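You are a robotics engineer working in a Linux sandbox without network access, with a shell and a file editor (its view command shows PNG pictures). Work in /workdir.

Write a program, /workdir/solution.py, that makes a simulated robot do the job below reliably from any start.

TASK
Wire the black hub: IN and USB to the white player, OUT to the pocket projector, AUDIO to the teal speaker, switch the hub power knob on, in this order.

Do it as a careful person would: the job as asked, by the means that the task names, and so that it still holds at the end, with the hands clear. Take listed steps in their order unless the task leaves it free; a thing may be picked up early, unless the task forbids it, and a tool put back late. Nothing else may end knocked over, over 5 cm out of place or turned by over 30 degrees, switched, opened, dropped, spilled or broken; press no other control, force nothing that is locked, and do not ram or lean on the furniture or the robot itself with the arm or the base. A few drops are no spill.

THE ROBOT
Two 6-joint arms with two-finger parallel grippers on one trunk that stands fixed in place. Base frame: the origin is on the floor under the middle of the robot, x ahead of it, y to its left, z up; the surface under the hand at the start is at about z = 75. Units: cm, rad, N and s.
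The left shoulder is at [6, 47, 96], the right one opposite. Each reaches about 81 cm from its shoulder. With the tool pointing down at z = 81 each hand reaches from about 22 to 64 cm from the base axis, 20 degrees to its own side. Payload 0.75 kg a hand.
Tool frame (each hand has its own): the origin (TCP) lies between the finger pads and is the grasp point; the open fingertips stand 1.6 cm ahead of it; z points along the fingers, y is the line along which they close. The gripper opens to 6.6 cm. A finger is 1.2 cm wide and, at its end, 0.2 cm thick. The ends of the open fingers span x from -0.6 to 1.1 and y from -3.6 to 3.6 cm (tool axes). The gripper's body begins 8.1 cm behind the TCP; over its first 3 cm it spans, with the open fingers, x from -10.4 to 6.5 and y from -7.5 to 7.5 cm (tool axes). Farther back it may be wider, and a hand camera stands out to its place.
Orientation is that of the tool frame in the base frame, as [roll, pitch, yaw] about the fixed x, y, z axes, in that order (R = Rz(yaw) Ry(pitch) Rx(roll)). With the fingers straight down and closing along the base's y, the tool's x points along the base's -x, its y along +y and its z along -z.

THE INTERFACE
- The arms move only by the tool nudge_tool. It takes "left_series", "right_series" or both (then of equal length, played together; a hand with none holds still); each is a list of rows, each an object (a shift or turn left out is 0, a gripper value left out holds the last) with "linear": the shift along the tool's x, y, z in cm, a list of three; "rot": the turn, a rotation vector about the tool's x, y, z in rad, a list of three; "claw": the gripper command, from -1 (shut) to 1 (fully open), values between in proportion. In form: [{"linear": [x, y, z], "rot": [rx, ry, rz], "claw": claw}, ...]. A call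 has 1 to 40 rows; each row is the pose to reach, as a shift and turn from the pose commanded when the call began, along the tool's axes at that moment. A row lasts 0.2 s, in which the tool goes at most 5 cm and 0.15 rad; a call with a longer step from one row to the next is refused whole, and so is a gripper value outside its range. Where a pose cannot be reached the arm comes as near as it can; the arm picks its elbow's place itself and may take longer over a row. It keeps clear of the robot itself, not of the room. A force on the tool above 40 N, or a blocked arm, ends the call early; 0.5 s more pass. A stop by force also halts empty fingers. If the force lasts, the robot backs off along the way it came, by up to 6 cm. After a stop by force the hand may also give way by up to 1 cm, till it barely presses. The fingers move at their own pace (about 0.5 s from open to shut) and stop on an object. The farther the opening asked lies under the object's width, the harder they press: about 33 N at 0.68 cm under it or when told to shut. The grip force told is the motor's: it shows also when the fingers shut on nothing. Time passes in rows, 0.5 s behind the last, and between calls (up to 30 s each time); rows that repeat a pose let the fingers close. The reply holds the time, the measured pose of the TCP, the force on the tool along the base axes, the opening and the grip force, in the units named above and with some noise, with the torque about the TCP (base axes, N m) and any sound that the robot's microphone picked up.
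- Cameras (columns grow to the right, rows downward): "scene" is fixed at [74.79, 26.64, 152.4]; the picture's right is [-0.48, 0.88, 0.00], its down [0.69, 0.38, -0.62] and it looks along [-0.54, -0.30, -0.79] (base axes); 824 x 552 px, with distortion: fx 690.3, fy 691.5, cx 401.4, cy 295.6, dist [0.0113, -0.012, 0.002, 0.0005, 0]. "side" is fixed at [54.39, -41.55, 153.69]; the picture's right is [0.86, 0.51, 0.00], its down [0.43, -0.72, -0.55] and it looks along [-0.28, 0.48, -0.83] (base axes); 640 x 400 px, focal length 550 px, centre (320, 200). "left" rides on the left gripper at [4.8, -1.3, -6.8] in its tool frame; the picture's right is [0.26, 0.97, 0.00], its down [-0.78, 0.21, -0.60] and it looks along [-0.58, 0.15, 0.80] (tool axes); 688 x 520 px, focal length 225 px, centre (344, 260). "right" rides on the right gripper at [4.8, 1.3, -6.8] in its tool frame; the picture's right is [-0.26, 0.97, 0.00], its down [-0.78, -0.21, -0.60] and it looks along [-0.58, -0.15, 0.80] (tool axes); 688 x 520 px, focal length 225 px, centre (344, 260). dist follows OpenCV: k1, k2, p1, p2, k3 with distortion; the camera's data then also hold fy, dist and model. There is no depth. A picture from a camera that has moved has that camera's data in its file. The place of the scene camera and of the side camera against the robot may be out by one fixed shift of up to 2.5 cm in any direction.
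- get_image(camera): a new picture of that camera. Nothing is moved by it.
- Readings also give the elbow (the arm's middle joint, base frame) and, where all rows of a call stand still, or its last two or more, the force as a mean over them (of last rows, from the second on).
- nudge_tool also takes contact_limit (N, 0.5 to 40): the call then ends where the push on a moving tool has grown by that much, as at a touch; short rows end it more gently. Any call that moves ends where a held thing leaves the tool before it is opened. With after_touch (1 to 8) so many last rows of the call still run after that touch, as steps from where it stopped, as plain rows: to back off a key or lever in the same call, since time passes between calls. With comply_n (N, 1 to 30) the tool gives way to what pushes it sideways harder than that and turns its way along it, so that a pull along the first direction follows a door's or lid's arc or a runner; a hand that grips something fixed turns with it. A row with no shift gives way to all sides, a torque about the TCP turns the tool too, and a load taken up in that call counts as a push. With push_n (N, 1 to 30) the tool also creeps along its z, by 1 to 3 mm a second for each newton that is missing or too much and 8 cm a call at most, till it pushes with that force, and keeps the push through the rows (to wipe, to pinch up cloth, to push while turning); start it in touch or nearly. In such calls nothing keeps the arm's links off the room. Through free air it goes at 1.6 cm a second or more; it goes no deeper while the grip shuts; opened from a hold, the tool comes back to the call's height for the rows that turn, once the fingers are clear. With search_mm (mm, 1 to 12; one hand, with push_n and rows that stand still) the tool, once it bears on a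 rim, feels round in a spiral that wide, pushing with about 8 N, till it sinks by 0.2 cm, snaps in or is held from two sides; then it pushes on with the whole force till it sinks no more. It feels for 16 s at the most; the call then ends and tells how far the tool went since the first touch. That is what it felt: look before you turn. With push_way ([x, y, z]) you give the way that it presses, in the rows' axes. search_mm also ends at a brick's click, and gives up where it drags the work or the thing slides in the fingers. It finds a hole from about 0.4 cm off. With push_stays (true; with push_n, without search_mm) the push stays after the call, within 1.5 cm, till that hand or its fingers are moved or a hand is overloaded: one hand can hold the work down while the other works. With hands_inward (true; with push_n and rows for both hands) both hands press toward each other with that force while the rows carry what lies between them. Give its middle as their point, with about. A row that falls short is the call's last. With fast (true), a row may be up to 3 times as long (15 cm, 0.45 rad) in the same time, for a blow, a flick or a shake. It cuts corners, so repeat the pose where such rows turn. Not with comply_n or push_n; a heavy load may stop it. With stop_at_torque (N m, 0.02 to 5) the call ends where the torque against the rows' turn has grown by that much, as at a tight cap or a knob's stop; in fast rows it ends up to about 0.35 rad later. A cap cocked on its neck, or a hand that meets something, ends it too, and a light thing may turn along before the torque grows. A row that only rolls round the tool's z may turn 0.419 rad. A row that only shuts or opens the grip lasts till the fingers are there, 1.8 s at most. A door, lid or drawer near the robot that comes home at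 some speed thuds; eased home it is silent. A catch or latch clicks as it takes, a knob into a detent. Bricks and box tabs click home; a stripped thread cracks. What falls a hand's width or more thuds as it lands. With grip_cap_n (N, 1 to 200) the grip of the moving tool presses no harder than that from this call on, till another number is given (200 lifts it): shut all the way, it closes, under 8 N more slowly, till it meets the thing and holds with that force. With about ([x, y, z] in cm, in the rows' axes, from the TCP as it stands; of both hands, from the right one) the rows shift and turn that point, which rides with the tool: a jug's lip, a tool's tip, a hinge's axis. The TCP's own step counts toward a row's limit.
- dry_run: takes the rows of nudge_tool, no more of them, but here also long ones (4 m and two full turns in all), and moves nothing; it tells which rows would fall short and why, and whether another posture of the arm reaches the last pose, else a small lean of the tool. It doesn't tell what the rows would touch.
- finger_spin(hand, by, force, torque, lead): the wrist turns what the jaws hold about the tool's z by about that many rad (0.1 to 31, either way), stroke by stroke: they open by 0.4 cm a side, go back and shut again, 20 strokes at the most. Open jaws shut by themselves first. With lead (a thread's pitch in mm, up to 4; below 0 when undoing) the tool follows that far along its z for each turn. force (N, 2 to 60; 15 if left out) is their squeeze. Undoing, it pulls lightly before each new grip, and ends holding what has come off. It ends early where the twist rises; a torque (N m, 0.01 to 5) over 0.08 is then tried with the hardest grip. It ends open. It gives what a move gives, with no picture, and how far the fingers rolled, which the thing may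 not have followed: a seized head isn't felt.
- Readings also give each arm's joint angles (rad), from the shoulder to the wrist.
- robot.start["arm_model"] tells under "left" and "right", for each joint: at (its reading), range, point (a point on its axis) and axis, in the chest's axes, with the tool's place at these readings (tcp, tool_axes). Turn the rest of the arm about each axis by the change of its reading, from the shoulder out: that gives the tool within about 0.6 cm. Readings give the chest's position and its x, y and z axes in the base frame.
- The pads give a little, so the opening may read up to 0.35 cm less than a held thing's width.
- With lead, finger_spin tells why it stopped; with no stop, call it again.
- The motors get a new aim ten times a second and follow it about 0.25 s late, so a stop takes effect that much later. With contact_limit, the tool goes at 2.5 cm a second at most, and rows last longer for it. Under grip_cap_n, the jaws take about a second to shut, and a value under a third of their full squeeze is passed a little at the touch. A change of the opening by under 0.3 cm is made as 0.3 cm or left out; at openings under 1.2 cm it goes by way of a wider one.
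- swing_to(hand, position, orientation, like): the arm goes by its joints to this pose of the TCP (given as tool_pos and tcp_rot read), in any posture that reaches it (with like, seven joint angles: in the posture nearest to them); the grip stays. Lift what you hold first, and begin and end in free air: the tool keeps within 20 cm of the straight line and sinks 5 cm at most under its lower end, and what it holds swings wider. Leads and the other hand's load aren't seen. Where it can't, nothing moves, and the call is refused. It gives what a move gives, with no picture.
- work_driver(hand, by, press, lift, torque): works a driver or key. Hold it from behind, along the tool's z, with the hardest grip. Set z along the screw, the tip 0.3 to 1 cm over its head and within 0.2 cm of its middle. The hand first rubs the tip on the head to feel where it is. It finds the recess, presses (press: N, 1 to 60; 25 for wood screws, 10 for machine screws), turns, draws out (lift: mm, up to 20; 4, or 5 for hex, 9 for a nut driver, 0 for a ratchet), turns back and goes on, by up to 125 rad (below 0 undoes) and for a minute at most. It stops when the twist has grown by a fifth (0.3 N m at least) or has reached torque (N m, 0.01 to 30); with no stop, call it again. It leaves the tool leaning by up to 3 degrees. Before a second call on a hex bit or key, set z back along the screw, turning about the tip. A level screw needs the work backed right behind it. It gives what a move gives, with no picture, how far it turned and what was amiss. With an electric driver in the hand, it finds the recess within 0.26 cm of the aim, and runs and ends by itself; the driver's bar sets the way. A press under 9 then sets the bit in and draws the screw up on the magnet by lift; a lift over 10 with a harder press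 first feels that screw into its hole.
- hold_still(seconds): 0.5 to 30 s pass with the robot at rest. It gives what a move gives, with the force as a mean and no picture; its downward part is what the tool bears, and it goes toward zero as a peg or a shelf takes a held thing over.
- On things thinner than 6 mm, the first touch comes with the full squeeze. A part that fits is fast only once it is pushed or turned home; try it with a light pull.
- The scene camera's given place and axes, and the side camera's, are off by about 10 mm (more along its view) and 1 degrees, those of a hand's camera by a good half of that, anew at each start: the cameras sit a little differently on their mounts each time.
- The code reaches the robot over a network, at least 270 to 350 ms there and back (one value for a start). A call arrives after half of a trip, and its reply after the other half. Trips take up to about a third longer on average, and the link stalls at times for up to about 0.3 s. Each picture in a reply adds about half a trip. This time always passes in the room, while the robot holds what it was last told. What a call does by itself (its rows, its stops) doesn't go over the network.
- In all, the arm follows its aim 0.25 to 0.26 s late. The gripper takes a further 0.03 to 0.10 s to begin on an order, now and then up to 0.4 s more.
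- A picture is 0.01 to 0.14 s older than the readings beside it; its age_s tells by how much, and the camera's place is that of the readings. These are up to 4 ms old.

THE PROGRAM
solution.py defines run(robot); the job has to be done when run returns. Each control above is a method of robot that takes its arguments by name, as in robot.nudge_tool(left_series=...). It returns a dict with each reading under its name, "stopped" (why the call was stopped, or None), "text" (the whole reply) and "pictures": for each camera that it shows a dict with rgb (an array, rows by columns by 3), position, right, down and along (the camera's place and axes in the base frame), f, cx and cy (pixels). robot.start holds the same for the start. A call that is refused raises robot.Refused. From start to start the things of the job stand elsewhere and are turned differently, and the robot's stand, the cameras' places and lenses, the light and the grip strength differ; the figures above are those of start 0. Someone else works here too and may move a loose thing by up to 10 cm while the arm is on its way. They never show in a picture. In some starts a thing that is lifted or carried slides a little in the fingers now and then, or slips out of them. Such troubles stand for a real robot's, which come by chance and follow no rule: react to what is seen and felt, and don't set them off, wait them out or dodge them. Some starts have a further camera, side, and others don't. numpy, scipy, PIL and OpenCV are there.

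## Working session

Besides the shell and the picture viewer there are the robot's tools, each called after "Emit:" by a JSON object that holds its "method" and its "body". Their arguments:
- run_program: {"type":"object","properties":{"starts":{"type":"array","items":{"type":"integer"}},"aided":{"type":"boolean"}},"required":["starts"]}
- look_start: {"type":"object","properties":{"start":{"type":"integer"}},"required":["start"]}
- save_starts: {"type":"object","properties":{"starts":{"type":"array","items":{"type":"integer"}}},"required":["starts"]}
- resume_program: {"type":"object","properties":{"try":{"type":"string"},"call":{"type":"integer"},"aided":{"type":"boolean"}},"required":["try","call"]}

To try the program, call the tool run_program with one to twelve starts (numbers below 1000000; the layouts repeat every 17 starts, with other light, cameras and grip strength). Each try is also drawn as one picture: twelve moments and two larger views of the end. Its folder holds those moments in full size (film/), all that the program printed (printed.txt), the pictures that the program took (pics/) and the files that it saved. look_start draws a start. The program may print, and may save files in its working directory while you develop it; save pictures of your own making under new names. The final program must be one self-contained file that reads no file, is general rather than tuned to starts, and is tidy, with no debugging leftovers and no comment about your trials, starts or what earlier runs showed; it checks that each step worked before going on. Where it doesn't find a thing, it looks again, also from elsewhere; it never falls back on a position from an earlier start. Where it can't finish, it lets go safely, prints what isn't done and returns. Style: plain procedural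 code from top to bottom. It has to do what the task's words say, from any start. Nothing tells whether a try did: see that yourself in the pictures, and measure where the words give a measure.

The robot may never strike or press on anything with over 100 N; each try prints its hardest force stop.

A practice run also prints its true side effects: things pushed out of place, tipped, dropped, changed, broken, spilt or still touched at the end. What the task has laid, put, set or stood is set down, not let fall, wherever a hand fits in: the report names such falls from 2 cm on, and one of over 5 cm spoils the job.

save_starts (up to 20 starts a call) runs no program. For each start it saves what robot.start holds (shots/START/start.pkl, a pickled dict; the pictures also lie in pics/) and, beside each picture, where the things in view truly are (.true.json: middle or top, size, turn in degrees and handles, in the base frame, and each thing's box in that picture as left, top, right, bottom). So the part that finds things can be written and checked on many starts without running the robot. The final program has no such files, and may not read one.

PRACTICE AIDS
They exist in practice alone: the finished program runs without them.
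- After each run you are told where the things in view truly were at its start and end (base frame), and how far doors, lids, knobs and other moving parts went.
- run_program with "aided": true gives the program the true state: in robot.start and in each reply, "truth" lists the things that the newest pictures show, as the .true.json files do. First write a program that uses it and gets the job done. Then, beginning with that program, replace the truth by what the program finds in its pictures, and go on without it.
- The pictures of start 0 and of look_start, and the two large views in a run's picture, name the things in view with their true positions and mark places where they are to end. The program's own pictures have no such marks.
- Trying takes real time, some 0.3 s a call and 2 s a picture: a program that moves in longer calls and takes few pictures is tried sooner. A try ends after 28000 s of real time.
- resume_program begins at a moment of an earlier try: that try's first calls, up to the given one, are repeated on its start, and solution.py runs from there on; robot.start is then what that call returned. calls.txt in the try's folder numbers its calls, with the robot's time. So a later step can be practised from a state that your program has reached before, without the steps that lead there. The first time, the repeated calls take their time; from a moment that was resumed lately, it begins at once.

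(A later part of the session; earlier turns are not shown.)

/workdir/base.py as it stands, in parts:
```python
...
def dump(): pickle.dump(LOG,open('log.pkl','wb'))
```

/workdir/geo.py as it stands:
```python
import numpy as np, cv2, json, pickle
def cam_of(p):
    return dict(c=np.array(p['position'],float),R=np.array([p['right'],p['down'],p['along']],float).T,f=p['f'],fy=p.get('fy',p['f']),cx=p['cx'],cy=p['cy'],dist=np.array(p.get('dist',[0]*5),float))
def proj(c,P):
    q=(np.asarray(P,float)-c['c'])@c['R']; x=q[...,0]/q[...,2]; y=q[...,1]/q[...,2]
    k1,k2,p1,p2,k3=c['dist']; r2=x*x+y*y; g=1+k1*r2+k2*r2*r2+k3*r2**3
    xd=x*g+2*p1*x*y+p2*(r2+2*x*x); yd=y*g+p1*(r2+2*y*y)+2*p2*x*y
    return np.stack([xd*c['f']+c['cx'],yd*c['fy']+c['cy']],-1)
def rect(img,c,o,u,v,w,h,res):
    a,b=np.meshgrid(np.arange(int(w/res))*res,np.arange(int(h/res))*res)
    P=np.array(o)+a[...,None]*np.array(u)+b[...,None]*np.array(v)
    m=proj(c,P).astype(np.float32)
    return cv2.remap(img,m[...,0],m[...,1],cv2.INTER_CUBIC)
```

```bash
cd /workdir; cat > kin.py <<'E'
import numpy as np
from scipy.spatial.transform import Rotation as Rot
J6=[0,1,3,4,5,6]
class Arm:
    def __init__(s,start,h):
        m=start['arm_model'][h]; o=np.array(start['chest position']); A=np.array(start['chest axes']).T
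        s.at=np.array(m['at'])[J6]; s.pt=o+np.array(m['point'])[J6]@A.T; ax=np.array(m['axis'])[J6]@A.T; s.ax=ax/np.linalg.norm(ax,axis=1)[:,None]
        s.tcp=o+A@np.array(m['tcp']); s.R=Rot.from_matrix(A@np.array(m['tool_axes']).T).as_matrix(); s.rng=np.array(m['range'])[J6]
    def fk(s,q):
        Rs=Rot.from_rotvec(s.ax*(q-s.at)[:,None]).as_matrix()
        R=np.eye(3); t=np.zeros(3); P=[];Ax=[]
        for j in range(6):
            P.append(R@s.pt[j]+t); Ax.append(R@s.ax[j])
            t=t+R@(s.pt[j]-Rs[j]@s.pt[j]); R=R@Rs[j]
        p=R@s.tcp+t; P=np.array(P);Ax=np.array(Ax)
        return p,R@s.R,np.vstack([np.cross(Ax,p-P).T,Ax.T]),P,Ax
    def ik(s,p,R,q):
        q=np.array(q,float)
        for i in range(50):
            p0,R0,J,_,_=s.fk(q); e=np.r_[p-p0,Rot.from_matrix(R@R0.T).as_rotvec()]
            d=np.linalg.solve(J,e); q=q+d*min(1,.3/np.abs(d).max())
            if np.abs(d).max()<1e-6: break
        return q
def Q(r,h): return np.array(r[h+'_joint angles'])[J6]
def pose(r,h): return np.array(r[h+'_tool_pos'],float), Rot.from_euler('xyz', r[h+'_tcp_rot']).as_matrix()
E
python3 - <<'E'
from kin import *
import pickle
np.set_printoptions(precision=2,suppress=True,linewidth=200)
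L=pickle.load(open('runs/003_start0/log.pkl','rb')); st=L[0]['start']
h='left';a=Arm(st,h); qp=None
print(a.R, pose(st,h)[1])
for d in L[1:]:
    if d['cam']!=h: continue
    r=d['last']; q=Q(r,h); p,R=pose(r,h); pf,Rf,J,_,_=a.fk(q)
    qc=a.ik(*d['cmd'],q); qm=a.ik(p,R,q)
    tau=J.T@np.r_[np.array(r[h+'_force'])/100,r[h+'_ft_torque']]
    if qp is not None and d['tag']!='claw': print(d['tag'][:2],pf-p,'dq',((qm-qp)*1000).round().astype(int),'e',((qc-qm)*1000).round(1),'tau',tau)
    qp=qm
E
```

```text
[[-1.    0.   -0.01]
 [ 0.    1.    0.01]
 [ 0.01  0.01 -1.  ]] [[-1.    0.   -0.01]
 [ 0.    1.    0.01]
 [ 0.01  0.01 -1.  ]]
 [0.04 0.01 0.08] dq [ -82 -113  466 -187 -531   -3] e [  5.1 -16.2   6.8  -7.2  -6.    5.4] tau [-0.19  0.24 -1.24 -0.13 -0.92  0.01]
 [-0.03  0.05  0.02] dq [-166   37  170  198  -41 -249] e [-2.6 10.7  7.7 -6.3 -4.7  0.3] tau [-0.16 -0.36 -0.04 -0.12  0.09 -0.03]
 [0.05 0.05 0.05] dq [   0   83   27    4 -107   -2] e [ -2.5   9.4  12.9 -10.4 -11.5   2.4] tau [ 0.22 -0.52 -0.2   0.06  0.1  -0.02]
 [-0.02  0.09 -0.02] dq [  41 -118  101 -217 -165  190] e [ -3.5 -14.9   8.8  -5.9 -10.8  -3.2] tau [ 0.43  0.51 -0.69  0.12 -0.53  0.02]
 [0.01 0.03 0.05] dq [  26  -55   65  209  188 -119] e [ -3.8 -13.1   3.4  -1.9   4.7  -2.1] tau [ 0.06  0.16 -0.67 -0.01 -0.55 -0.03]
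 [-0.02  0.01  0.  ] dq [  44  189 -350    1  149   44] e [-2.5  7.8 -0.2 -3.2 -0.5 -0.4] tau [-0.01  0.53  1.34 -0.02  0.7   0.01]
 [ 0.01  0.03 -0.01] dq [   0   74   24    0 -105    1] e [-3.   8.5  8.1 -3.6 -3.1 -1.4] tau [-0.02 -0.61 -0.44 -0.01 -0.03  0.02]
 [ 0.04 -0.    0.03] dq [  38 -104   94 -225 -146  181] e [  2.1 -21.6  11.6  -6.8 -11.1   1.6] tau [ 0.18  0.43 -1.12  0.03 -0.8   0.05]
 [-0.02 -0.    0.03] dq [  26  -53   61  219  170 -110] e [  3.4 -19.4  10.3   2.9   0.4  -1.7] tau [-0.3   0.09 -1.31 -0.16 -1.01  0.01]
 [0.   0.   0.03] dq [  38  226 -435    2  197   32] e [ 4.4  7.8 -1.4  1.  -3.2  5.6] tau [-0.2   0.23  1.16 -0.15  0.78 -0.01]
 [0.04 0.   0.06] dq [  1  67  22   0 -94   1] e [ 3.3  6.6 12.1  0.8 -9.7  4.5] tau [-0.19 -0.91 -0.42 -0.11  0.11  0.01]
 [-0.03  0.04  0.01] dq [  44  -93   97 -217 -145  155] e [  4.3 -28.9  19.6 -14.2 -11.7  14.3] tau [ 0.53  0.52 -0.88  0.15 -0.79  0.04]
 [ 0.02  0.04 -0.03] dq [ 34 -54  66 217 149 -77] e [ -1.6 -23.8  15.9   0.7  -3.1  -1.4] tau [ 0.25 -0.25 -1.75  0.08 -1.25 -0.  ]
 [-0.03  0.05 -0.07] dq [   1  248 -489    2  226    0] e [ 4.2  6.5 -6.5 -1.   4.   5. ] tau [ 0.    0.45  1.55 -0.03  1.19  0.01]
 [-0.01  0.   -0.01] dq [  1  60  23   0 -87  -1] e [ 2.7  1.8 14.7 -0.8 -8.3  5.6] tau [ 0.13 -0.54 -0.09  0.01  0.22 -0.03]
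 [ 0.01 -0.01  0.06] dq [  48 -105  130 -226 -152  140] e [ -0.5 -24.8   8.8  -2.1  -7.2   0.9] tau [-0.32  0.03 -1.53 -0.22 -1.19 -0.01]
 [0.02 0.01 0.09] dq [ 30 -47  64 222 130 -56] e [ -3.4 -28.9  15.8   3.3   0.8  -6.1] tau [-0.39  0.   -1.09 -0.14 -0.97  0.03]
 [0.01 0.05 0.02] dq [-287 -350  684   11 -334  397] e [ -0.8 -13.7   4.3  -7.8  -3.1   9.7] tau [-0.28  0.59 -0.83 -0.15 -0.65 -0.01]
 [0.04 0.01 0.09] dq [  94   97 -114   -8    0  806] e [ 0.9  9.8 -8.   0.2  2.3 -2.5] tau [-0.26  0.02  0.92 -0.04  0.64  0.03]
 [-0.01  0.02  0.03] dq [ -16 -216  397    1 -165 -718] e [ -3.4 -11.4  11.9  -0.2 -11.3  -2.7] tau [ 0.16  0.34 -0.75  0.08 -0.5   0.01]
 [0.04 0.03 0.06] dq [  32 -168  154    1    0 -658] e [ 0.9 -5.5  6.8 -2.   2.6 -6.2] tau [-0.27  0.06 -1.1  -0.1  -0.72  0.02]
 [-0.    0.04  0.03] dq [ 230  208 -487   -5  275 -297] e [ -2.9  10.9 -19.5   2.9  17.5  -5.4] tau [-0.04 -0.23  0.53 -0.07  0.35  0.01]
 [-0.    0.04 -0.  ] dq [ -78  325 -412    3   93 -781] e [-0.6  6.  -4.6 -0.5  1.7  2.4] tau [-0.    0.29  1.37 -0.02  0.86 -0.01]
st [0.02 0.02 0.06] dq [-116   38  -72    2   35 1099] e [ 0.   4.6 -0.8 -1.3 -2.7  9.2] tau [-0.57  0.2   1.11 -0.27  0.69 -0.03]
no [-0.01  0.04  0.  ] dq [ 0  4 -2  1  1  0] e [ 0.2  3.7  3.2 -1.8 -8.   9.6] tau [ 0.19  0.29  0.97 -0.    0.61 -0.03]
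no [0.02 0.   0.02] dq [ 0  2  0 -2 -1  2] e [ -0.2   5.2   4.4  -0.3 -12.1   7.5] tau [ 0.06 -0.15  0.39  0.02  0.42 -0.04]
no [-0.01  0.03  0.08] dq [ 0  6 -3  1 -3 -1] e [  0.1   2.5   9.2  -1.2 -13.3   8.2] tau [ 0.19 -0.09  0.58  0.01  0.56 -0.03]
no [ 0.    0.02 -0.  ] dq [ 1 -1  2 -2 -3  1] e [-0.4 -0.1  5.7  0.3 -5.9  7. ] tau [-0.03 -0.22  0.05 -0.04  0.13 -0.01]
no [-0.02  0.04 -0.  ] dq [-1  0  0  2  1 -1] e [ 0.1 -3.2  4.2 -1.2 -2.7  8.3] tau [ 0.37  0.18  0.66  0.12  0.38 -0.  ]
no [0.01 0.03 0.01] dq [ 0 -1  2  0  3  1] e [-0.2 -5.2  0.1 -1.  -0.9  6.8] tau [0.42 0.32 0.48 0.12 0.21 0.  ]
st [-0.01  0.04 -0.  ] dq [ 0  1 -2  1  6  6] e [  0.2 -12.3  -1.2  -1.7   2.4   0.6] tau [ 0.28  0.51  0.08  0.15 -0.23  0.01]
st [0.02 0.02 0.06] dq [ 0 -1  0  0  8 -1] e [  0.1 -17.5  -4.9  -1.6   4.3   1.4] tau [ 0.17  0.55  0.26  0.12 -0.1   0.01]
st [0.01 0.02 0.04] dq [ 0  0 -4 -1 12  2] e [ -0.2 -23.3  -4.3  -0.7   1.7  -0.3] tau [-0.05  1.33  0.56  0.04 -0.21  0.02]
st [ 0.02 -0.    0.02] dq [ 0 -2  0  0 -1 -1] e [  0.1 -15.7  -0.7  -0.7  -6.7   1.1] tau [-0.11  0.51  0.2  -0.02  0.02  0.01]
st [0.02 0.01 0.03] dq [ 0  0 -2  0 -9  1] e [-0.1 -9.8  4.5 -0.9 -7.8 -0.2] tau [-0.31  0.24  0.13 -0.13  0.08 -0.01]
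st [-0.01  0.02  0.01] dq [ -1  -1   1   1 -12  -1] e [ 0.5 -2.5  6.4 -1.9 -5.1  0.7] tau [-0.04 -0.52 -0.29  0.01  0.06  0.01]
st [-0.01  0.01  0.05] dq [  0   0   3  -1 -11   0] e [ 0.6  3.4  7.1 -1.4 -3.7  0.8] tau [-0.23 -0.67 -0.62 -0.06 -0.15  0.02]
st [-0.01  0.04  0.03] dq [ 0  1  0  0 -5  0] e [ 0.1  8.9 10.2 -1.4 -8.   0.4] tau [ 0.16 -0.7  -0.72  0.08 -0.2   0.03]
no [-0.01  0.02  0.  ] dq [ 0  6  1 -1  0  2] e [ 3.   7.4  0.9 -0.5 -3.7  1.6] tau [ 0.02 -0.27  0.43  0.09  0.43  0.04]
no [-0.01  0.04  0.  ] dq [ 2  6 -3  1  1  4] e [ 3.7  6.3 -4.4 -1.3 -0.8  0.7] tau [0.11 0.32 1.19 0.07 0.77 0.01]
no [-0.01 -0.    0.06] dq [  4   5 -10  -1   2   2] e [ 3.   6.1 -3.  -0.5  1.5  1.6] tau [-0.02  0.43  1.4  -0.02  0.83 -0.03]
no [-0.01  0.01  0.06] dq [0 0 0 0 0 0] e [ 0.   1.4  5.9 -0.5 -2.7 -1.4] tau [ 0.31  0.64  0.92  0.08  0.43 -0.03]
no [ 0.01 -0.02  0.1 ] dq [ 0  0  2  1 -1 -1] e [-2.4 -3.1 12.8 -1.3 -5.8 -3.4] tau [-0.37 -0.81 -0.8  -0.11 -0.25 -0.02]
no [-0.03  0.01  0.06] dq [-2 -1 11 -1 -3  1] e [-3.4 -6.8 10.5 -0.3 -6.3 -6.9] tau [ 0.3  -0.16 -0.71  0.14 -0.42 -0.  ]
st [0.05 0.05 0.05] dq [ -7   0  18   0 -10  -7] e [ -1.9 -15.2   9.3  -0.2  -3.8  -5.4] tau [ 0.32 -0.45 -1.37  0.19 -0.81  0.04]
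st [-0.03  0.03 -0.01] dq [-4 -2 17 -1 -5 -4] e [ -3.8 -22.2   8.8   0.9  -6.8  -7.7] tau [-0.01  0.29 -1.   -0.03 -0.8  -0.01]
st [ 0.03 -0.03  0.09] dq [ -8  -6  16   2 -12 -11] e [ -1.7 -24.5   8.4  -1.4  -2.   -2.6] tau [ 0.29  0.2  -1.18  0.1  -0.91 -0.04]
st [-0.01  0.03  0.01] dq [ 0 -1  0  0  1  0] e [  3.8 -15.5  -7.3  -1.4   4.7   3. ] tau [-0.28  0.89  0.5  -0.07 -0.04 -0.  ]
st [-0.04 -0.02 -0.02] dq [  6   0 -19   0  11   6] e [ 3.5 -6.5 -4.  -0.9  1.6  2.4] tau [ 0.34  0.29  0.53  0.05  0.23 -0.08]
st [-0.02  0.06 -0.02] dq [  7   2 -19  -1   9   8] e [ 2.2  0.6 -1.6  0.5  0.5  0.4] tau [-0.    0.57  1.25 -0.06  0.66 -0.03]
st [ 0.01  0.03 -0.02] dq [  5   3 -16   0   9   7] e [ 3.1  6.7 -2.1  0.3 -0.6 -0.6] tau [-0.13  0.01  1.12 -0.06  0.8   0.  ]
st [0.04 0.04 0.01] dq [  6   8 -15   0   8   4] e [ 3.1  7.9 -3.8  0.3 -0.2  1.4] tau [ 0.39  0.23  1.11  0.14  0.69 -0.01]
no [-0.02 -0.01  0.01] dq [2 0 0 0 0 2] e [ 3.5  3.1  5.2  0.3 -4.4  1.8] tau [-0.23 -0.2   0.39 -0.05  0.38  0.01]
no [-0.03  0.    0.03] dq [ 5  0  4  0 -3  5] e [ 1.3 -1.1  9.6  0.3 -5.9 -0.5] tau [-0.17 -0.54 -0.94 -0.05 -0.46  0.02]
no [-0.    0.03  0.01] dq [ 1  0  5  0 -2  1] e [ 3.2 -5.3 13.   0.5 -8.1  1.4] tau [-0.32 -0.27 -0.81 -0.11 -0.44  0.  ]
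no [0.01 0.03 0.02] dq [ 0  1 -1  2  2 -1] e [ 0.8 -1.7  5.7 -1.1 -5.9 -0.3] tau [ 0.15  0.17 -0.27  0.07 -0.23 -0.01]
no [0.01 0.03 0.02] dq [0 0 0 0 0 0] e [-2.   2.9 -2.8 -1.1 -1.9 -3.1] tau [-0.3   0.39  0.63 -0.08  0.3   0.02]
no [-0.01  0.01 -0.01] dq [-2  0 -5 -1 -2 -2] e [-2.5  7.2 -6.4 -0.5  3.9 -3.9] tau [-0.14 -0.03  0.84 -0.02  0.6   0.03]
st [-0.09  0.    0.03] dq [ -6   9 -17   0   8  -6] e [-1.8  7.6 -6.9 -0.5  4.  -3.1] tau [-0.2   0.64  1.48 -0.06  0.83  0.01]
st [ 0.04  0.03 -0.01] dq [ -5   9 -21   0  12  -3] e [-2.4  8.  -4.1 -0.5  0.7 -5.8] tau [-0.05  0.44  1.3  -0.01  0.78  0.02]
st [ 0.01 -0.04  0.02] dq [ -4   8 -16   0   7  -4] e [-3.4  9.3 -6.5 -0.5  1.9 -6.7] tau [ 0.17  0.62  1.31  0.05  0.73 -0.02]
st [-0.05 -0.05  0.02] dq [-1  0  1  1 -1 -1] e [ 3.1 -0.7 10.5 -1.3 -5.8  0.1] tau [ 0.19 -0.57 -0.68  0.1  -0.26  0.  ]
st [0.06 0.01 0.04] dq [  6   0  21  -1 -10   4] e [ 3.  -9.8  7.7 -0.2 -4.7  1.5] tau [ 0.3   0.47 -0.41  0.09 -0.46 -0.03]
st [0.05 0.01 0.01] dq [ 5  0 12 -1 -5  6] e [  3.3 -19.5  13.    0.5  -8.1   1.5] tau [-0.15  0.08 -0.9  -0.02 -0.69  0.02]
st [-0.01  0.    0.02] dq [  6  -4  19   1 -10   3] e [  3.2 -24.7  11.1  -0.3  -5.9   4. ] tau [ 0.2   0.3  -0.94  0.07 -0.8   0.01]
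st [-0.02  0.02 -0.03] dq [ 4 -9 16  0 -7  6] e [  4.7 -24.7  11.9  -0.4  -6.8   3.4] tau [ 0.19  0.07 -1.4   0.1  -1.04  0.01]
```

```bash
cd /workdir; cat > vis.py <<'E'
import numpy as np, cv2
from scipy.spatial.transform import Rotation as Rot
def arc(x,y,rx,ry,a,b):
    t=np.radians(np.linspace(a,b,13)); return [(x+rx*np.cos(u),y+ry*np.sin(u)) for u in t]
GLYPHS={'I':(40,[[(20,-9),(20,109)]]),
'N':(105,[[(19,-9),(19,109)],[(86,-9),(86,109)],[(22,100),(83,0)]]),
'U':(105,[[(19,109)]+arc(52.5,39,33.5,32,180,360)+[(86,109)]]),
'S':(97,[arc(48,73,30,20,15,250)+arc(49,28,32,21,70,-168)]),
'B':(105,[[(20,-9),(20,109)],[(20,92)]+arc(60,72,22,20,90,-90)+[(20,52)],arc(62,30,26,22,90,-90)+[(20,8)]]),
'O':(113,[arc(56.5,50,40,43,0,180)+arc(56.5,50,40,43,180,360)]),
'T':(89,[[(10,92),(79,92)],[(44.5,92),(44.5,-9)]]),
'A':(105,[[(11,-9),(50,98),(55,98),(94,-9)],[(28,33),(77,33)]]),
'D':(105,[[(20,-9),(20,109)],[(20,92)]+arc(50,50,38,42,90,-90)+[(20,8)]]),
'V':(97,[[(9,109),(46,3),(51,3),(88,109)]]),
'E':(97,[[(20,-9),(20,109)],[(20,92),(80,92)],[(20,51),(76,51)],[(20,8),(83,8)]]),
'F':(89,[[(20,-9),(20,109)],[(20,92),(76,92)],[(20,48),(74,48)]])}
PAD=45
_cache={}
def word_picture(word):
    """bitmap, 100 px cap height; returns bitmap and chunk boxes"""
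    if word in _cache: return _cache[word]
    if word[0]=='#':
        w,h,rim,inside=SOCK[word]; W=int(w*100)+2*PAD; H=100+2*PAD
        x,y=np.meshgrid(np.arange(W)-(W-1)/2,np.arange(H)-(H-1)/2)
        d=np.hypot(x,y)-w*50 if w==h else np.maximum(np.abs(x)-w*50,np.abs(y)-h*50)
        im=np.where(d<-7,inside,np.where(d<0,rim,0)).astype(np.float32)
        boxes=[(PAD-25,(H-h*100)/2-25,W-PAD+25,(H+h*100)/2+25)]
    else:
        W=sum(GLYPHS[c][0] for c in word)+2*PAD; im=np.zeros((100+2*PAD,W),np.uint8); x=PAD; boxes=[]
        for c in word:
            adv,strokes=GLYPHS[c]
            for s in strokes: cv2.polylines(im,[np.int32([((x+u-.5)*8,(PAD+99.5-v)*8) for u,v in s])],False,255,17,cv2.LINE_AA,3)
            if c!='I': boxes.append((x-12,PAD-25,x+adv+12,PAD+125))
            x+=adv
        im[:PAD-1]=0; im[PAD+101:]=0; im=im.astype(np.float32)/255
    _cache[word]=cv2.GaussianBlur(im,(0,0),2),boxes
    return _cache[word]
SOCK={'#hv':(1.66,.76,1,-.05),'#hu':(1.42,.76,1,-.05),'#ha':(.62,.62,1,-.1),'#pv':(1.66,.76,-.3,-1),'#pu':(1.42,.76,-.3,-1),'#sa':(.62,.62,.5,-1)}
# word, face, x, y, z, cap, sign
def default_model():
    M=[]
    for w,s,y,sg,top in (('USB','#hu',7.5,1,6.2),('IN','#hv',2.5,1,6.2),('OUT','#hv',-2.5,1,6.2),('AUDIO','#ha',-7.5,1,6.2),('USB','#pu',21.5,-1,6.2),('VIDEO','#pv',16.2,-1,6.2),('VIDEO','#pv',-17.5,-1,6.2),('AUDIO','#sa',-30.6,1,7.1)):
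        cap={'AUDIO':.88,'VIDEO':.89}.get(w,.95)
        M+= [[w,'f',0,y,2.69,cap,sg],[w,'t',.97,y,top,cap,sg],[s,'f',0,y,4.67,1,1]]
    M+=[['OFF','t',6.6,3.1,6.2,.95,1],['ON','t',6.6,-2.7,6.2,.95,1]]
    return M
def label_points(lab,uv):
    im,_=word_picture(lab[0]); uv=np.asarray(uv,float)
    a=(uv[...,0]-(im.shape[1]-1)/2)*lab[5]/100; b=(uv[...,1]-(im.shape[0]-1)/2)*lab[5]/100
    return np.array(lab[2:5])+a[...,None]*[0,-1,0]+b[...,None]*([0,0,-1] if lab[1]=='f' else [-1,0,0])
def project(cam,P):
    q=(np.asarray(P,float)-cam['c'])@cam['R']
    return q[...,:2]/np.maximum(q[...,2:],1e-3)*cam['f']+[cam['cx'],cam['cy']]
def grey(rgb):
    g=rgb.astype(np.float32)@np.float32([.3,.5,.2]); return g
def match(g,cam,M,reach,whole,thr):
    out=[]
    for li,lab in enumerate(M):
        if whole and lab[0][0]=='#': continue
        im,boxes=word_picture(lab[0]); H,W=im.shape
        cs=np.float32([(0,0),(W-1,0),(W-1,H-1),(0,H-1)]); P=label_points(lab,cs)
        if ((P-cam['c'])@cam['R'])[:,2].min()<2: continue
        v=cam['c']-P.mean(0); 
        if (-v[0] if lab[1]=='f' else v[2])<.15*np.linalg.norm(v): continue
        px=project(cam,P); lo=np.floor(px.min(0)).astype(int)-3; hi=np.ceil(px.max(0)).astype(int)+4
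        if (hi<0).any() or (lo>g.shape[::-1]).any() or (hi-lo).max()>400: continue
        Hm=cv2.getPerspectiveTransform(cs,np.float32((px-lo)*3+1))
        syn=cv2.warpPerspective(im,Hm,tuple((hi-lo)*3))
        syn=cv2.GaussianBlur(syn,(0,0),2.2)[1::3,1::3]*lab[6]
        if whole: boxes=[(PAD-20,PAD-25,W-PAD+20,PAD+125)]
        for x0,y0,x1,y1 in boxes:
            quad=project(cam,label_points(lab,[(x0,y0),(x1,y0),(x1,y1),(x0,y1)]))
            uv=np.array([(x0+x1)/2-.5,(y0+y1)/2-.5]); X=label_points(lab,uv); c=project(cam,X)
            a=np.floor(quad.min(0)).astype(int); b=np.ceil(quad.max(0)).astype(int)+1
            t=np.ascontiguousarray(syn[a[1]-lo[1]:b[1]-lo[1],a[0]-lo[0]:b[0]-lo[0]])
            m=np.zeros(t.shape,np.uint8); cv2.fillConvexPoly(m,np.int32((quad-a)*8),1,8,3)
            n=m.sum()
            if n<45: continue
            A=np.maximum(a-reach,0); B=np.minimum(b+reach,g.shape[::-1])
            if ((B-A)<(b-a)+3).any(): continue
            w=g[A[1]:B[1],A[0]:B[0]]; m=m.astype(np.float32); t=(t-(t*m).sum()/n)*m; t/=np.linalg.norm(t)+1e-9
            w=w-w.mean()
            s1=cv2.matchTemplate(w,m,cv2.TM_CCORR); s2=cv2.matchTemplate(w*w,m,cv2.TM_CCORR)
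            sc=cv2.matchTemplate(w,t,cv2.TM_CCORR)/np.sqrt(np.maximum(s2-s1*s1/n,0)+n*4)
            _,best,_,(i,j)=cv2.minMaxLoc(sc)
            if best<thr or not(0<i<sc.shape[1]-1 and 0<j<sc.shape[0]-1): continue
            z=sc[j-1:j+2,i-1:i+2]
            gr=np.array([z[1,2]-z[1,0],z[2,1]-z[0,1]])/2; xy=(z[2,2]+z[0,0]-z[0,2]-z[2,0])/4
            Hs=np.array([[z[1,2]+z[1,0]-2*z[1,1],xy],[xy,z[2,1]+z[0,1]-2*z[1,1]]])
            if np.linalg.det(Hs)<1e-5: continue
            d=np.clip(-np.linalg.solve(Hs,gr),-1,1)
            out.append((X,c+A-a+[i,j]+d,best,li,uv))
    return out
def moved(cam,x):
    c=dict(cam); c['c']=cam['c']+x[:3]; c['R']=Rot.from_rotvec(x[3:]).as_matrix()@cam['R']; return c
def jac(cam,X):
    d=X-cam['c']; q=d@cam['R']; z=q[:,2]
    Dq=np.zeros((len(X),2,3)); Dq[:,0,0]=Dq[:,1,1]=cam['f']/z; Dq[:,:,2]=-cam['f']*q[:,:2]/z[:,None]**2
    Dw=Dq@cam['R'].T
    return np.concatenate([-Dw,np.cross(Dw,d[:,None,:])],2)
def fit(cam0,cam,X,px,sig,prior):
    x=np.r_[cam['c']-cam0['c'],Rot.from_matrix(cam['R']@cam0['R'].T).as_rotvec()]
    for i in range(8):
        c=moved(cam0,x); r=px-project(c,X); e=np.linalg.norm(r,axis=1)
        w=1/(1+(e/(2*sig))**2)/sig**2 if i else np.ones(len(e))/sig**2
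        J=jac(c,X); H=np.einsum('n,nij,nik->jk',w,J,J)
        x=x+np.linalg.solve(H+np.diag(prior**-2.),np.einsum('n,nij,ni->j',w,J,r)-x/prior**2)
    c=moved(cam0,x)
    return c,np.linalg.norm(px-project(c,X),axis=1),H
def register(rgb,cam0,M,reach=30,prior=np.array([1,1,1,.06,.06,.06])):
    g=grey(rgb); words=match(g,cam0,M,reach,True,.55); best=(0,cam0,[],None)
    words.sort(key=lambda m:-m[2])
    for seed in words[:4]:
        cam,_,_=fit(cam0,cam0,seed[0][None],seed[1][None],1,prior); ms=[]
        for r,whole,thr,sig in ((9,True,.6,1.5),(4,True,.65,.7),(3,False,.75,.4),(2,False,.78,.25)):
            ms=match(g,cam,M,r,whole,thr)
            if not ms: break
            cam,e,H=fit(cam0,cam,np.array([m[0] for m in ms]),np.array([m[1] for m in ms]),sig,prior)
        if ms:
            n=(e<.8).sum()
            if n>best[0]: best=(n,cam,[m for m,k in zip(ms,e) if k<1.5],H)
            if n>=12: break
    return best
E
cat > ba.py <<'E'
from vis import *
from geo import cam_of
import pickle,sys,time
from scipy.optimize import least_squares
from scipy.sparse import lil_matrix
np.set_printoptions(precision=2,suppress=True,linewidth=200)
D=[]
for run in ('003_start0','003_start3','003_start11'):
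    L=pickle.load(open(f'runs/{run}/log.pkl','rb')); B=L[0]['B']
    for k,d in enumerate(L[1:]):
        if 'pictures' not in d: continue
        p=d['pictures'][d['cam']]; c=cam_of(p); c['c']=c['c']-B
        D.append(dict(run=run,k=k+1,h=d['cam'],rgb=p['rgb'],cam0=c,tag=d['tag'],last=d['last'],B=B))
M=default_model()
for it in range(3):
    t=time.time()
    for d in D: d['n'],d['cam'],d['ms'],d['H']=register(d['rgb'],d['cam0'],M)
    print(time.time()-t,[int(d['n']) for d in D if d['tag']==''])
    U=[d for d in D if d['n']>=10 and d['tag']!='step']
    m0=np.array([l[2:6] for l in M],float); nm=m0.size
    LI=[np.array([m[3] for m in d['ms']]) for d in U]
    OFF=[np.array([(m[0]-m0[m[3],:3])/m0[m[3],3] for m in d['ms']]) for d in U]
    PX=[np.array([m[1] for m in d['ms']]) for d in U]
    def res(x):
        m=m0+x[:nm].reshape(-1,4); r=[]
        for i,d in enumerate(U):
            X=m[LI[i],:3]+OFF[i]*m[LI[i],3:]
            r.append((project(moved(d['cam'],x[nm+6*i:nm+6*i+6]),X)-PX[i]).ravel())
        return np.concatenate(r)
    x=np.zeros(nm+6*len(U))
    for k in range(6):
        r=res(x); J=np.zeros((len(r),len(x)))
        for j in range(nm): e=np.zeros(len(x)); e[j]=1e-4; J[:,j]=(res(x+e)-r)/1e-4
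        o=0
        for i,d in enumerate(U):
            m=m0+x[:nm].reshape(-1,4); X=m[LI[i],:3]+OFF[i]*m[LI[i],3:]; n=2*len(X)
            J[o:o+n,nm+6*i:nm+6*i+6]=jac(moved(d['cam'],x[nm+6*i:nm+6*i+6]),X).reshape(-1,6); o+=n
        w=1/(1+(r/.4)**2); H=J.T@(J*w[:,None]); g=-J.T@(w*r)
        pr=np.r_[np.ones(nm)*.05,np.zeros(len(x)-nm)+1e-6]
        # gauge: hub sockets
        for li in (2,11): pr[4*li:4*li+3]=1e5
        pr[4*25+2]=1e5
        x+=np.linalg.solve(H+np.diag(pr),g-pr*x)
    print('rms',np.sqrt((res(x)**2).mean()),np.median(np.abs(res(x))))
    for l,m in zip(M,m0+x[:nm].reshape(-1,4)): l[2:6]=list(m)
cnt=np.bincount(np.concatenate(LI),minlength=len(M))
for l,c in zip(M,cnt): print(l[:2],np.round(l[2:6],3).tolist(),c)
pickle.dump(M,open('M.pkl','wb'))
E
python3 ba.py
```

```text
Traceback (most recent call last):
  File "/workdir/ba.py", line 17, in <module>
    for d in D: d['n'],d['cam'],d['ms'],d['H']=register(d['rgb'],d['cam0'],M)
                                               ~~~~~~~~^^^^^^^^^^^^^^^^^^^^^^
  File "/workdir/vis.py", line 111, in register
    g=grey(rgb); words=match(g,cam0,M,reach,True,.55); best=(0,cam0,[],None)
                       ~~~~~^^^^^^^^^^^^^^^^^^^^^^^^^
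  File "/workdir/vis.py", line 84, in match
    sc=cv2.matchTemplate(w,t,cv2.TM_CCORR)/np.sqrt(np.maximum(s2-s1*s1/n,0)+n*4)
       ~~~~~~~~~~~~~~~~~^^^^^^^^^^^^^^^^^^
cv2.error: OpenCV(4.12.0) /io/opencv/modules/imgproc/src/templmatch.cpp:1168: error: (-215:Assertion failed) (depth == CV_8U || depth == CV_32F) && type == _templ.type() && _img.dims() <= 2 in function 'matchTemplate'
```

```bash
cd /workdir; sed -i 's/n=m.sum()/n=int(m.sum())/' vis.py; python3 ba.py
```

```text
42.16304039955139 [49, 43, 16, 11, 20, 17, 16, 9, 22, 18, 19, 13, 32, 17, 26, 14, 32, 21, 9, 0, 0, 17, 32, 33, 47, 34, 8, 8, 8, 8, 19, 9, 20, 9, 21, 17, 25, 19, 22, 20, 28, 24, 8, 8, 8, 14, 36, 24, 33, 36, 12, 9, 13, 17, 10, 9, 14, 22, 12, 9, 21, 21, 17, 14, 23, 20, 0, 0, 0, 16, 31, 23, 39, 31, 0, 0, 0, 8, 4, 0, 8, 0, 16, 12, 25, 19, 26, 17, 25, 24, 8, 6, 8, 10, 34, 21, 44, 43, 17, 12, 18, 14, 18, 10, 21, 17, 23, 10, 33, 19, 24, 11, 28, 21, 6, 0, 0, 16, 30, 29, 36, 32, 8, 8, 8, 7, 17, 11, 18, 9, 21, 17, 28, 20, 29, 14, 25, 22, 6, 7, 8, 18, 27, 18]
rms 0.06974886014637217 0.035294482683752904
34.28589653968811 [51, 45, 17, 12, 21, 18, 16, 10, 22, 18, 19, 13, 35, 18, 28, 17, 36, 23, 9, 0, 0, 17, 32, 33, 54, 44, 10, 8, 16, 8, 19, 11, 28, 9, 26, 20, 30, 20, 32, 24, 30, 24, 8, 8, 8, 19, 40, 27, 33, 40, 13, 11, 14, 17, 11, 9, 14, 22, 12, 9, 21, 23, 19, 21, 25, 25, 0, 0, 0, 15, 36, 25, 49, 39, 0, 0, 0, 8, 4, 0, 0, 9, 25, 13, 26, 21, 30, 19, 30, 25, 8, 8, 8, 17, 44, 28, 46, 45, 19, 13, 21, 15, 18, 10, 21, 17, 24, 14, 36, 19, 27, 16, 36, 22, 6, 0, 0, 16, 30, 33, 41, 46, 13, 9, 17, 9, 19, 12, 28, 9, 24, 20, 34, 20, 34, 18, 31, 25, 8, 7, 10, 23, 35, 24]
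rms 0.0570441682226162 0.029090663025499452
34.45563817024231 [51, 45, 17, 12, 21, 18, 16, 11, 23, 19, 19, 13, 35, 18, 28, 17, 36, 23, 9, 0, 0, 17, 32, 33, 54, 44, 10, 8, 16, 8, 19, 11, 28, 9, 26, 20, 30, 20, 32, 24, 30, 24, 8, 8, 8, 19, 40, 27, 34, 40, 13, 11, 14, 17, 12, 9, 14, 22, 12, 9, 21, 23, 19, 21, 25, 25, 0, 0, 0, 15, 36, 25, 49, 39, 0, 0, 0, 8, 4, 0, 23, 9, 25, 13, 26, 21, 30, 19, 30, 25, 8, 8, 9, 18, 44, 28, 46, 45, 19, 13, 21, 15, 18, 10, 21, 17, 24, 14, 36, 19, 27, 16, 36, 22, 6, 0, 0, 16, 30, 33, 42, 46, 13, 9, 17, 9, 19, 12, 28, 9, 24, 20, 34, 20, 34, 18, 31, 25, 9, 7, 10, 23, 35, 23]
rms 0.05718002237181547 0.02908716388611765
['USB', 'f'] [0.017, 7.507, 2.682, 0.951] 279
['USB', 't'] [0.916, 7.512, 6.271, 0.928] 201
['#hu', 'f'] [-0.0, 7.5, 4.67, 1.0] 62
['IN', 'f'] [0.015, 2.504, 2.688, 0.949] 97
['IN', 't'] [0.915, 2.507, 6.271, 0.948] 79
['#hv', 'f'] [0.001, 2.504, 4.674, 1.0] 76
['OUT', 'f'] [0.018, -2.492, 2.682, 0.948] 288
['OUT', 't'] [0.916, -2.484, 6.268, 0.927] 242
['#hv', 'f'] [0.001, -2.497, 4.671, 1.0] 74
['AUDIO', 'f'] [0.02, -7.496, 2.675, 0.88] 357
['AUDIO', 't'] [0.923, -7.49, 6.264, 0.879] 293
['#ha', 'f'] [0.0, -7.5, 4.67, 1.0] 80
['USB', 'f'] [0.013, 21.703, 2.677, 0.95] 160
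['USB', 't'] [0.918, 21.709, 6.27, 0.925] 138
['#pu', 'f'] [0.001, 21.692, 4.67, 1.0] 55
['VIDEO', 'f'] [0.011, 16.313, 2.684, 0.902] 233
['VIDEO', 't'] [0.919, 16.317, 6.272, 0.902] 203
['#pv', 'f'] [0.001, 16.297, 4.673, 1.0] 56
['VIDEO', 'f'] [0.023, -17.501, 2.661, 0.905] 191
['VIDEO', 't'] [0.93, -17.497, 6.257, 0.905] 165
['#pv', 'f'] [0.008, -17.518, 4.658, 1.0] 47
['AUDIO', 'f'] [0.025, -30.543, 2.665, 0.88] 185
['AUDIO', 't'] [0.936, -30.538, 6.856, 0.88] 147
['#sa', 'f'] [0.0, -30.6, 4.67, 1.0] 0
['OFF', 't'] [6.723, 3.057, 6.205, 0.923] 209
['ON', 't'] [6.736, -2.716, 6.2, 0.939] 141
```

```bash
cd /workdir; cat > mk2.py <<'E'
from vis import *
from geo import cam_of
import pickle
M=pickle.load(open('M.pkl','rb'))
for l in M:
    if l[1]=='f': l[2]=0; l[4]=4.6 if l[0][0]=='#' else 2.61
    else: l[2]=0.9 if l[2]<3 else 6.71; l[4]=6.8 if l[4]>6.5 else 6.2
    if abs(l[3]+30.55)<.2: l[3]=-30.52
pickle.dump(M,open('M2.pkl','wb'))
D=[]
for run in ('003_start0','003_start3','003_start11'):
    L=pickle.load(open(f'runs/{run}/log.pkl','rb')); B=L[0]['B']
    for k,d in enumerate(L[1:]):
        if 'pictures' not in d: continue
        p=d['pictures'][d['cam']]; c=cam_of(p); c['c']=c['c']-B
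        e=dict(run=run,k=k+1,h=d['cam'],cam0=c,tag=d['tag'],last=d['last'],B=B,start={k:v for k,v in L[0]['start'].items() if k!='pictures'},cmd=d['cmd'])
        e['n'],e['cam'],e['ms'],e['H']=register(p['rgb'],c,M)
        D.append(e)
pickle.dump(D,open('D.pkl','wb'))
E
python3 mk2.py; cat > am.py <<'E'
from vis import *
from kin import *
import pickle
from scipy.optimize import least_squares
np.set_printoptions(precision=2,suppress=True,linewidth=200)
D=pickle.load(open('D.pkl','rb'))
for run in ('003_start0',):
  for h in ('left',):
    U=[d for d in D if d['run']==run and d['h']==h and d['n']>=12]
    for d in U:
        p,R=pose(d['last'],h); c0=d['cam0']
        print(d['tag'][:2],d['n'],p,'dp',d['cam']['c']-c0['c'],'dr',np.degrees(Rot.from_matrix(d['cam']['R']@c0['R'].T).as_rotvec()),'mount',R.T@(c0['c']+d['B']-p),np.round(np.median([np.linalg.norm(project(d['cam'],m[0])-m[1]) for m in d['ms']]),2))
E
python3 am.py
```

```text
 51 [ 40.89  12.11 100.16] dp [ 0.18 -0.1   0.51] dr [-1.28 -0.75 -2.68] mount [ 4.78 -1.27 -6.95] 0.12
 45 [45.09 18.1  92.39] dp [-0.16 -0.12  0.45] dr [-0.57 -0.91 -2.82] mount [ 4.78 -1.24 -6.89] 0.08
cl 46 [45.07 18.1  92.38] dp [-0.14 -0.1   0.45] dr [-0.56 -0.95 -2.84] mount [ 4.8  -1.27 -6.91] 0.1
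cl 46 [45.02 18.05 92.41] dp [-0.14 -0.1   0.45] dr [-0.57 -0.95 -2.84] mount [ 4.81 -1.24 -6.9 ] 0.09
cl 46 [45.05 18.08 92.44] dp [-0.12 -0.12  0.45] dr [-0.56 -0.91 -2.84] mount [ 4.82 -1.23 -6.91] 0.09
cl 46 [45.   18.04 92.49] dp [-0.13 -0.11  0.46] dr [-0.55 -0.91 -2.84] mount [ 4.82 -1.23 -6.88] 0.08
cl 45 [45.04 18.14 92.52] dp [-0.14 -0.12  0.45] dr [-0.56 -0.87 -2.84] mount [ 4.78 -1.25 -6.91] 0.09
 17 [43.14 24.66 85.66] dp [-0.01 -0.07  0.46] dr [-0.92 -1.17 -2.49] mount [ 4.85 -1.22 -6.89] 0.09
 12 [43.21 24.56 81.41] dp [-0.05 -0.07  0.47] dr [-0.87 -1.21 -2.44] mount [ 4.84 -1.22 -6.87] 0.08
 21 [44.85 24.86 84.53] dp [-0.17 -0.1   0.48] dr [-0.49 -0.89 -2.76] mount [ 4.85 -1.23 -6.93] 0.07
 18 [37.96 24.81 84.57] dp [-0.18 -0.07  0.42] dr [-1.05 -1.55 -2.48] mount [ 4.86 -1.24 -6.89] 0.08
 16 [42.95 18.82 85.36] dp [ 0.02 -0.06  0.44] dr [-1.14 -0.9  -2.59] mount [ 4.82 -1.25 -6.91] 0.07
 23 [44.97 19.07 84.25] dp [-0.18 -0.14  0.5 ] dr [-0.61 -0.68 -2.81] mount [ 4.79 -1.21 -6.89] 0.08
 18 [38.25 19.04 84.43] dp [-0.07 -0.1   0.49] dr [-1.16 -1.04 -2.53] mount [ 4.83 -1.21 -6.89] 0.04
 19 [43.15 12.19 85.36] dp [-0.12 -0.12  0.43] dr [-1.18 -1.29 -2.58] mount [ 4.82 -1.25 -6.86] 0.12
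 13 [43.35 11.92 81.36] dp [-0.17 -0.14  0.46] dr [-1.12 -1.34 -2.48] mount [ 4.84 -1.25 -6.84] 0.12
 35 [45.05 11.99 84.  ] dp [-0.27 -0.13  0.47] dr [-0.7  -0.75 -2.85] mount [ 4.78 -1.23 -6.88] 0.1
 18 [38.09 11.81 84.29] dp [-0.18 -0.1   0.4 ] dr [-1.32 -1.36 -2.63] mount [ 4.85 -1.22 -6.88] 0.12
 28 [43.14  6.16 85.17] dp [-0.15 -0.1   0.42] dr [-1.29 -1.2  -2.63] mount [ 4.86 -1.3  -6.91] 0.11
 17 [43.3   5.87 81.22] dp [-0.16 -0.12  0.42] dr [-1.27 -1.34 -2.56] mount [ 4.83 -1.27 -6.87] 0.11
 36 [44.85  6.1  83.85] dp [-0.28 -0.14  0.45] dr [-0.74 -0.83 -2.94] mount [ 4.81 -1.23 -6.88] 0.15
 23 [38.01  5.8  83.94] dp [-0.18 -0.12  0.41] dr [-1.39 -1.19 -2.64] mount [ 4.85 -1.23 -6.9 ] 0.09
 17 [27.2  27.82 82.98] dp [-0.14 -0.07  0.55] dr [-1.1  -1.19 -2.53] mount [ 4.8  -1.21 -6.91] 0.04
 32 [28.8  14.17 86.94] dp [-0.16  0.    0.36] dr [-1.54 -1.05 -2.51] mount [ 4.81 -1.28 -6.9 ] 0.11
 33 [36.94  9.01 83.17] dp [0.09 0.05 0.41] dr [-1.67 -0.43 -2.49] mount [ 4.81 -1.33 -6.9 ] 0.07
st 13 [41.85 13.19 81.21] dp [-0.15 -0.12  0.39] dr [-1.24 -1.44 -2.51] mount [ 4.82 -1.25 -6.9 ] 0.12
st 13 [41.84 13.18 81.24] dp [-0.16 -0.12  0.39] dr [-1.24 -1.45 -2.49] mount [ 4.82 -1.26 -6.9 ] 0.13
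st 12 [42.1  11.33 82.5 ] dp [-0.16 -0.14  0.43] dr [-1.11 -1.39 -2.41] mount [ 4.85 -1.26 -6.87] 0.11
st 12 [42.3  11.16 82.4 ] dp [-0.17 -0.15  0.41] dr [-1.11 -1.39 -2.43] mount [ 4.85 -1.27 -6.91] 0.12
st 13 [42.7  11.11 82.5 ] dp [-0.17 -0.11  0.43] dr [-1.15 -1.35 -2.53] mount [ 4.79 -1.24 -6.81] 0.12
st 15 [43.04 11.1  82.5 ] dp [-0.18 -0.12  0.46] dr [-1.14 -1.34 -2.5 ] mount [ 4.78 -1.24 -6.84] 0.14
st 14 [43.05 11.15 82.45] dp [-0.18 -0.13  0.46] dr [-1.14 -1.34 -2.52] mount [ 4.82 -1.26 -6.85] 0.11
st 12 [42.52 11.29 81.91] dp [-0.19 -0.15  0.43] dr [-1.13 -1.37 -2.46] mount [ 4.8  -1.25 -6.88] 0.11
st 12 [42.12 11.33 81.56] dp [-0.18 -0.18  0.41] dr [-1.08 -1.4  -2.45] mount [ 4.85 -1.23 -6.88] 0.13
st 13 [41.64 11.38 81.25] dp [-0.17 -0.18  0.41] dr [-1.16 -1.41 -2.43] mount [ 4.84 -1.23 -6.88] 0.13
st 14 [41.3  11.42 81.28] dp [-0.14 -0.13  0.39] dr [-1.25 -1.4  -2.55] mount [ 4.85 -1.25 -6.87] 0.12
```

```bash
cd /workdir; ls; cat > am.py <<'E'
from vis import *
from kin import *
import pickle
from scipy.optimize import least_squares
np.set_printoptions(precision=2,suppress=True,linewidth=200)
D=pickle.load(open('D.pkl','rb'))
for run in ('003_start0','003_start3','003_start11'):
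  for h in ('left','right'):
    U=[d for d in D if d['run']==run and d['h']==h and d['n']>=12]
    a=Arm(U[0]['start'],h)
    F=[]
    for d in U:
        q=Q(d['last'],h); p,R,J,P,Ax=a.fk(q)
        com=p-R[:,2]*11
        tau=np.array([np.cross(com-P[j],[0,0,-1])@Ax[j] for j in range(6)])
        e=a.ik(*d['cmd'],q)-q
        F.append((P,Ax,tau,e))
    def res(x,mode,full=False):
        r=[]
        for d,(P,Ax,tau,e) in zip(U,F):
            c0=d['cam0']; c=c0['c']+d['B']
            dq=x[6:12]*(mode>=1)+(x[12:18]*tau/10*(mode>=2))+(x[18:24]*np.tanh(tau/.5)*(mode>=3))
            w=Ax.T@dq; dp=(np.cross(Ax,c-P).T@dq)+c0['R']@x[:3]+x[24:27]*(mode>=1)
            Rm=Rot.from_rotvec(w).as_matrix()@c0['R']@Rot.from_rotvec(x[3:6]).as_matrix()
            r.append(np.r_[d['cam']['c']-c0['c']-dp,np.degrees(Rot.from_matrix(d['cam']['R']@Rm.T).as_rotvec())])
        r=np.array(r)
        if full: return r
        return np.r_[(r/[.03,.03,.03,.1,.1,.1]).ravel(),x[6:24]/.03,x[24:27]/[.3,.05,.05],x[:3]/.6,x[3:6]/.02]
    for mode in (0,1,2,3):
        x=least_squares(res,np.zeros(27),args=(mode,),loss='soft_l1').x
        r=res(x,mode,True)
        print(run,h,mode,'rms',np.sqrt((r**2).mean(0)),*(['mount',x[:3],np.degrees(x[3:6]),'\n    dq',np.degrees(x[6:12]),'k',np.degrees(x[12:18]),'b',np.degrees(x[18:24]),x[24:]] if mode==3 else []))
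E
python3 am.py
```

```text
D.pkl
M.pkl
M2.pkl
am.py
ba.py
base.py
geo.py
init_e.pkl
kin.py
mk2.py
mont.py
pics
runs
shots
solution.py
start0
tab.py
v
vis.py
003_start0 left 0 rms [0.09 0.03 0.05 0.1  0.32 0.08]
003_start0 left 1 rms [0.06 0.03 0.03 0.06 0.24 0.06]
003_start0 left 2 rms [0.05 0.03 0.03 0.07 0.17 0.07]
003_start0 left 3 rms [0.05 0.03 0.03 0.07 0.17 0.08] mount [ 0.03 -0.13 -0.14] [-0.39 -0.96  0.36] 
    dq [ 0.27  0.21  0.12  0.01 -1.55 -1.42] k [-0.   -0.03 -0.03 -0.02  0.52  0.01] b [0.   0.21 0.12 0.14 0.23 0.11] [0.07 0.1  0.77]
003_start0 right 0 rms [0.18 0.16 0.19 0.69 0.45 0.68]
003_start0 right 1 rms [0.06 0.02 0.04 0.04 0.19 0.04]
003_start0 right 2 rms [0.06 0.02 0.04 0.04 0.15 0.03]
003_start0 right 3 rms [0.06 0.02 0.04 0.04 0.15 0.03] mount [ 0.28 -0.47  0.91] [-0.31  0.26  0.93] 
    dq [ 1.3   0.18  0.02 -4.26 -1.95  0.95] k [ 0.    0.02 -0.14  0.27  1.82 -0.  ] b [-0.    0.18  0.02  0.16 -0.02 -0.01] [-0.37  0.46  0.58]
003_start3 left 0 rms [0.06 0.1  0.07 0.28 0.19 0.32]
003_start3 left 1 rms [0.04 0.04 0.03 0.03 0.23 0.08]
003_start3 left 2 rms [0.04 0.05 0.03 0.04 0.16 0.08]
003_start3 left 3 rms [0.04 0.05 0.03 0.04 0.16 0.08] mount [0.91 0.25 0.46] [ 0.43 -0.52  0.6 ] 
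    dq [-0.32  0.23  0.15  1.69 -0.28 -0.72] k [ 0.    0.01 -0.11 -0.74  1.7  -0.  ] b [-0.    0.23  0.15  0.23  0.05 -0.07] [0.44 0.24 0.74]
003_start3 right 0 rms [0.11 0.06 0.08 0.37 0.28 0.35]
003_start3 right 1 rms [0.05 0.02 0.04 0.03 0.18 0.03]
003_start3 right 2 rms [0.05 0.02 0.04 0.03 0.15 0.03]
003_start3 right 3 rms [0.05 0.02 0.04 0.03 0.15 0.03] mount [ 0.07 -0.44  0.82] [-0.34  0.77 -0.37] 
    dq [ 0.86  0.44 -0.17 -2.39 -0.01 -1.3 ] k [ 0.   -0.03 -0.01  0.17  1.1   0.  ] b [ 0.    0.44 -0.17  0.07  0.04  0.04] [ 0.41 -0.02  0.77]
003_start11 left 0 rms [0.1  0.07 0.05 0.28 0.29 0.18]
003_start11 left 1 rms [0.08 0.04 0.03 0.13 0.21 0.04]
003_start11 left 2 rms [0.08 0.04 0.03 0.14 0.16 0.04]
003_start11 left 3 rms [0.08 0.04 0.03 0.14 0.16 0.04] mount [ 0.04 -0.8   0.64] [ 0.41 -0.18 -0.53] 
    dq [ 0.03  0.   -0.11  1.07 -0.92  1.14] k [ 0.   -0.05  0.07  0.38  1.06  0.02] b [-0.    0.   -0.11  0.04  0.1   0.41] [-0.01  0.19  0.65]
003_start11 right 0 rms [0.08 0.08 0.07 0.12 0.31 0.08]
003_start11 right 1 rms [0.06 0.02 0.03 0.05 0.2  0.03]
003_start11 right 2 rms [0.05 0.02 0.03 0.05 0.15 0.03]
003_start11 right 3 rms [0.05 0.02 0.03 0.05 0.15 0.03] mount [-0.14 -0.26  0.23] [0.51 0.37 0.33] 
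    dq [ 0.01  0.4  -0.12  0.42 -1.53  0.2 ] k [-0.   -0.05 -0.06  0.33  1.63  0.01] b [-0.    0.4  -0.12  0.07 -0.01  0.18] [-0.45 -0.12  0.69]
```

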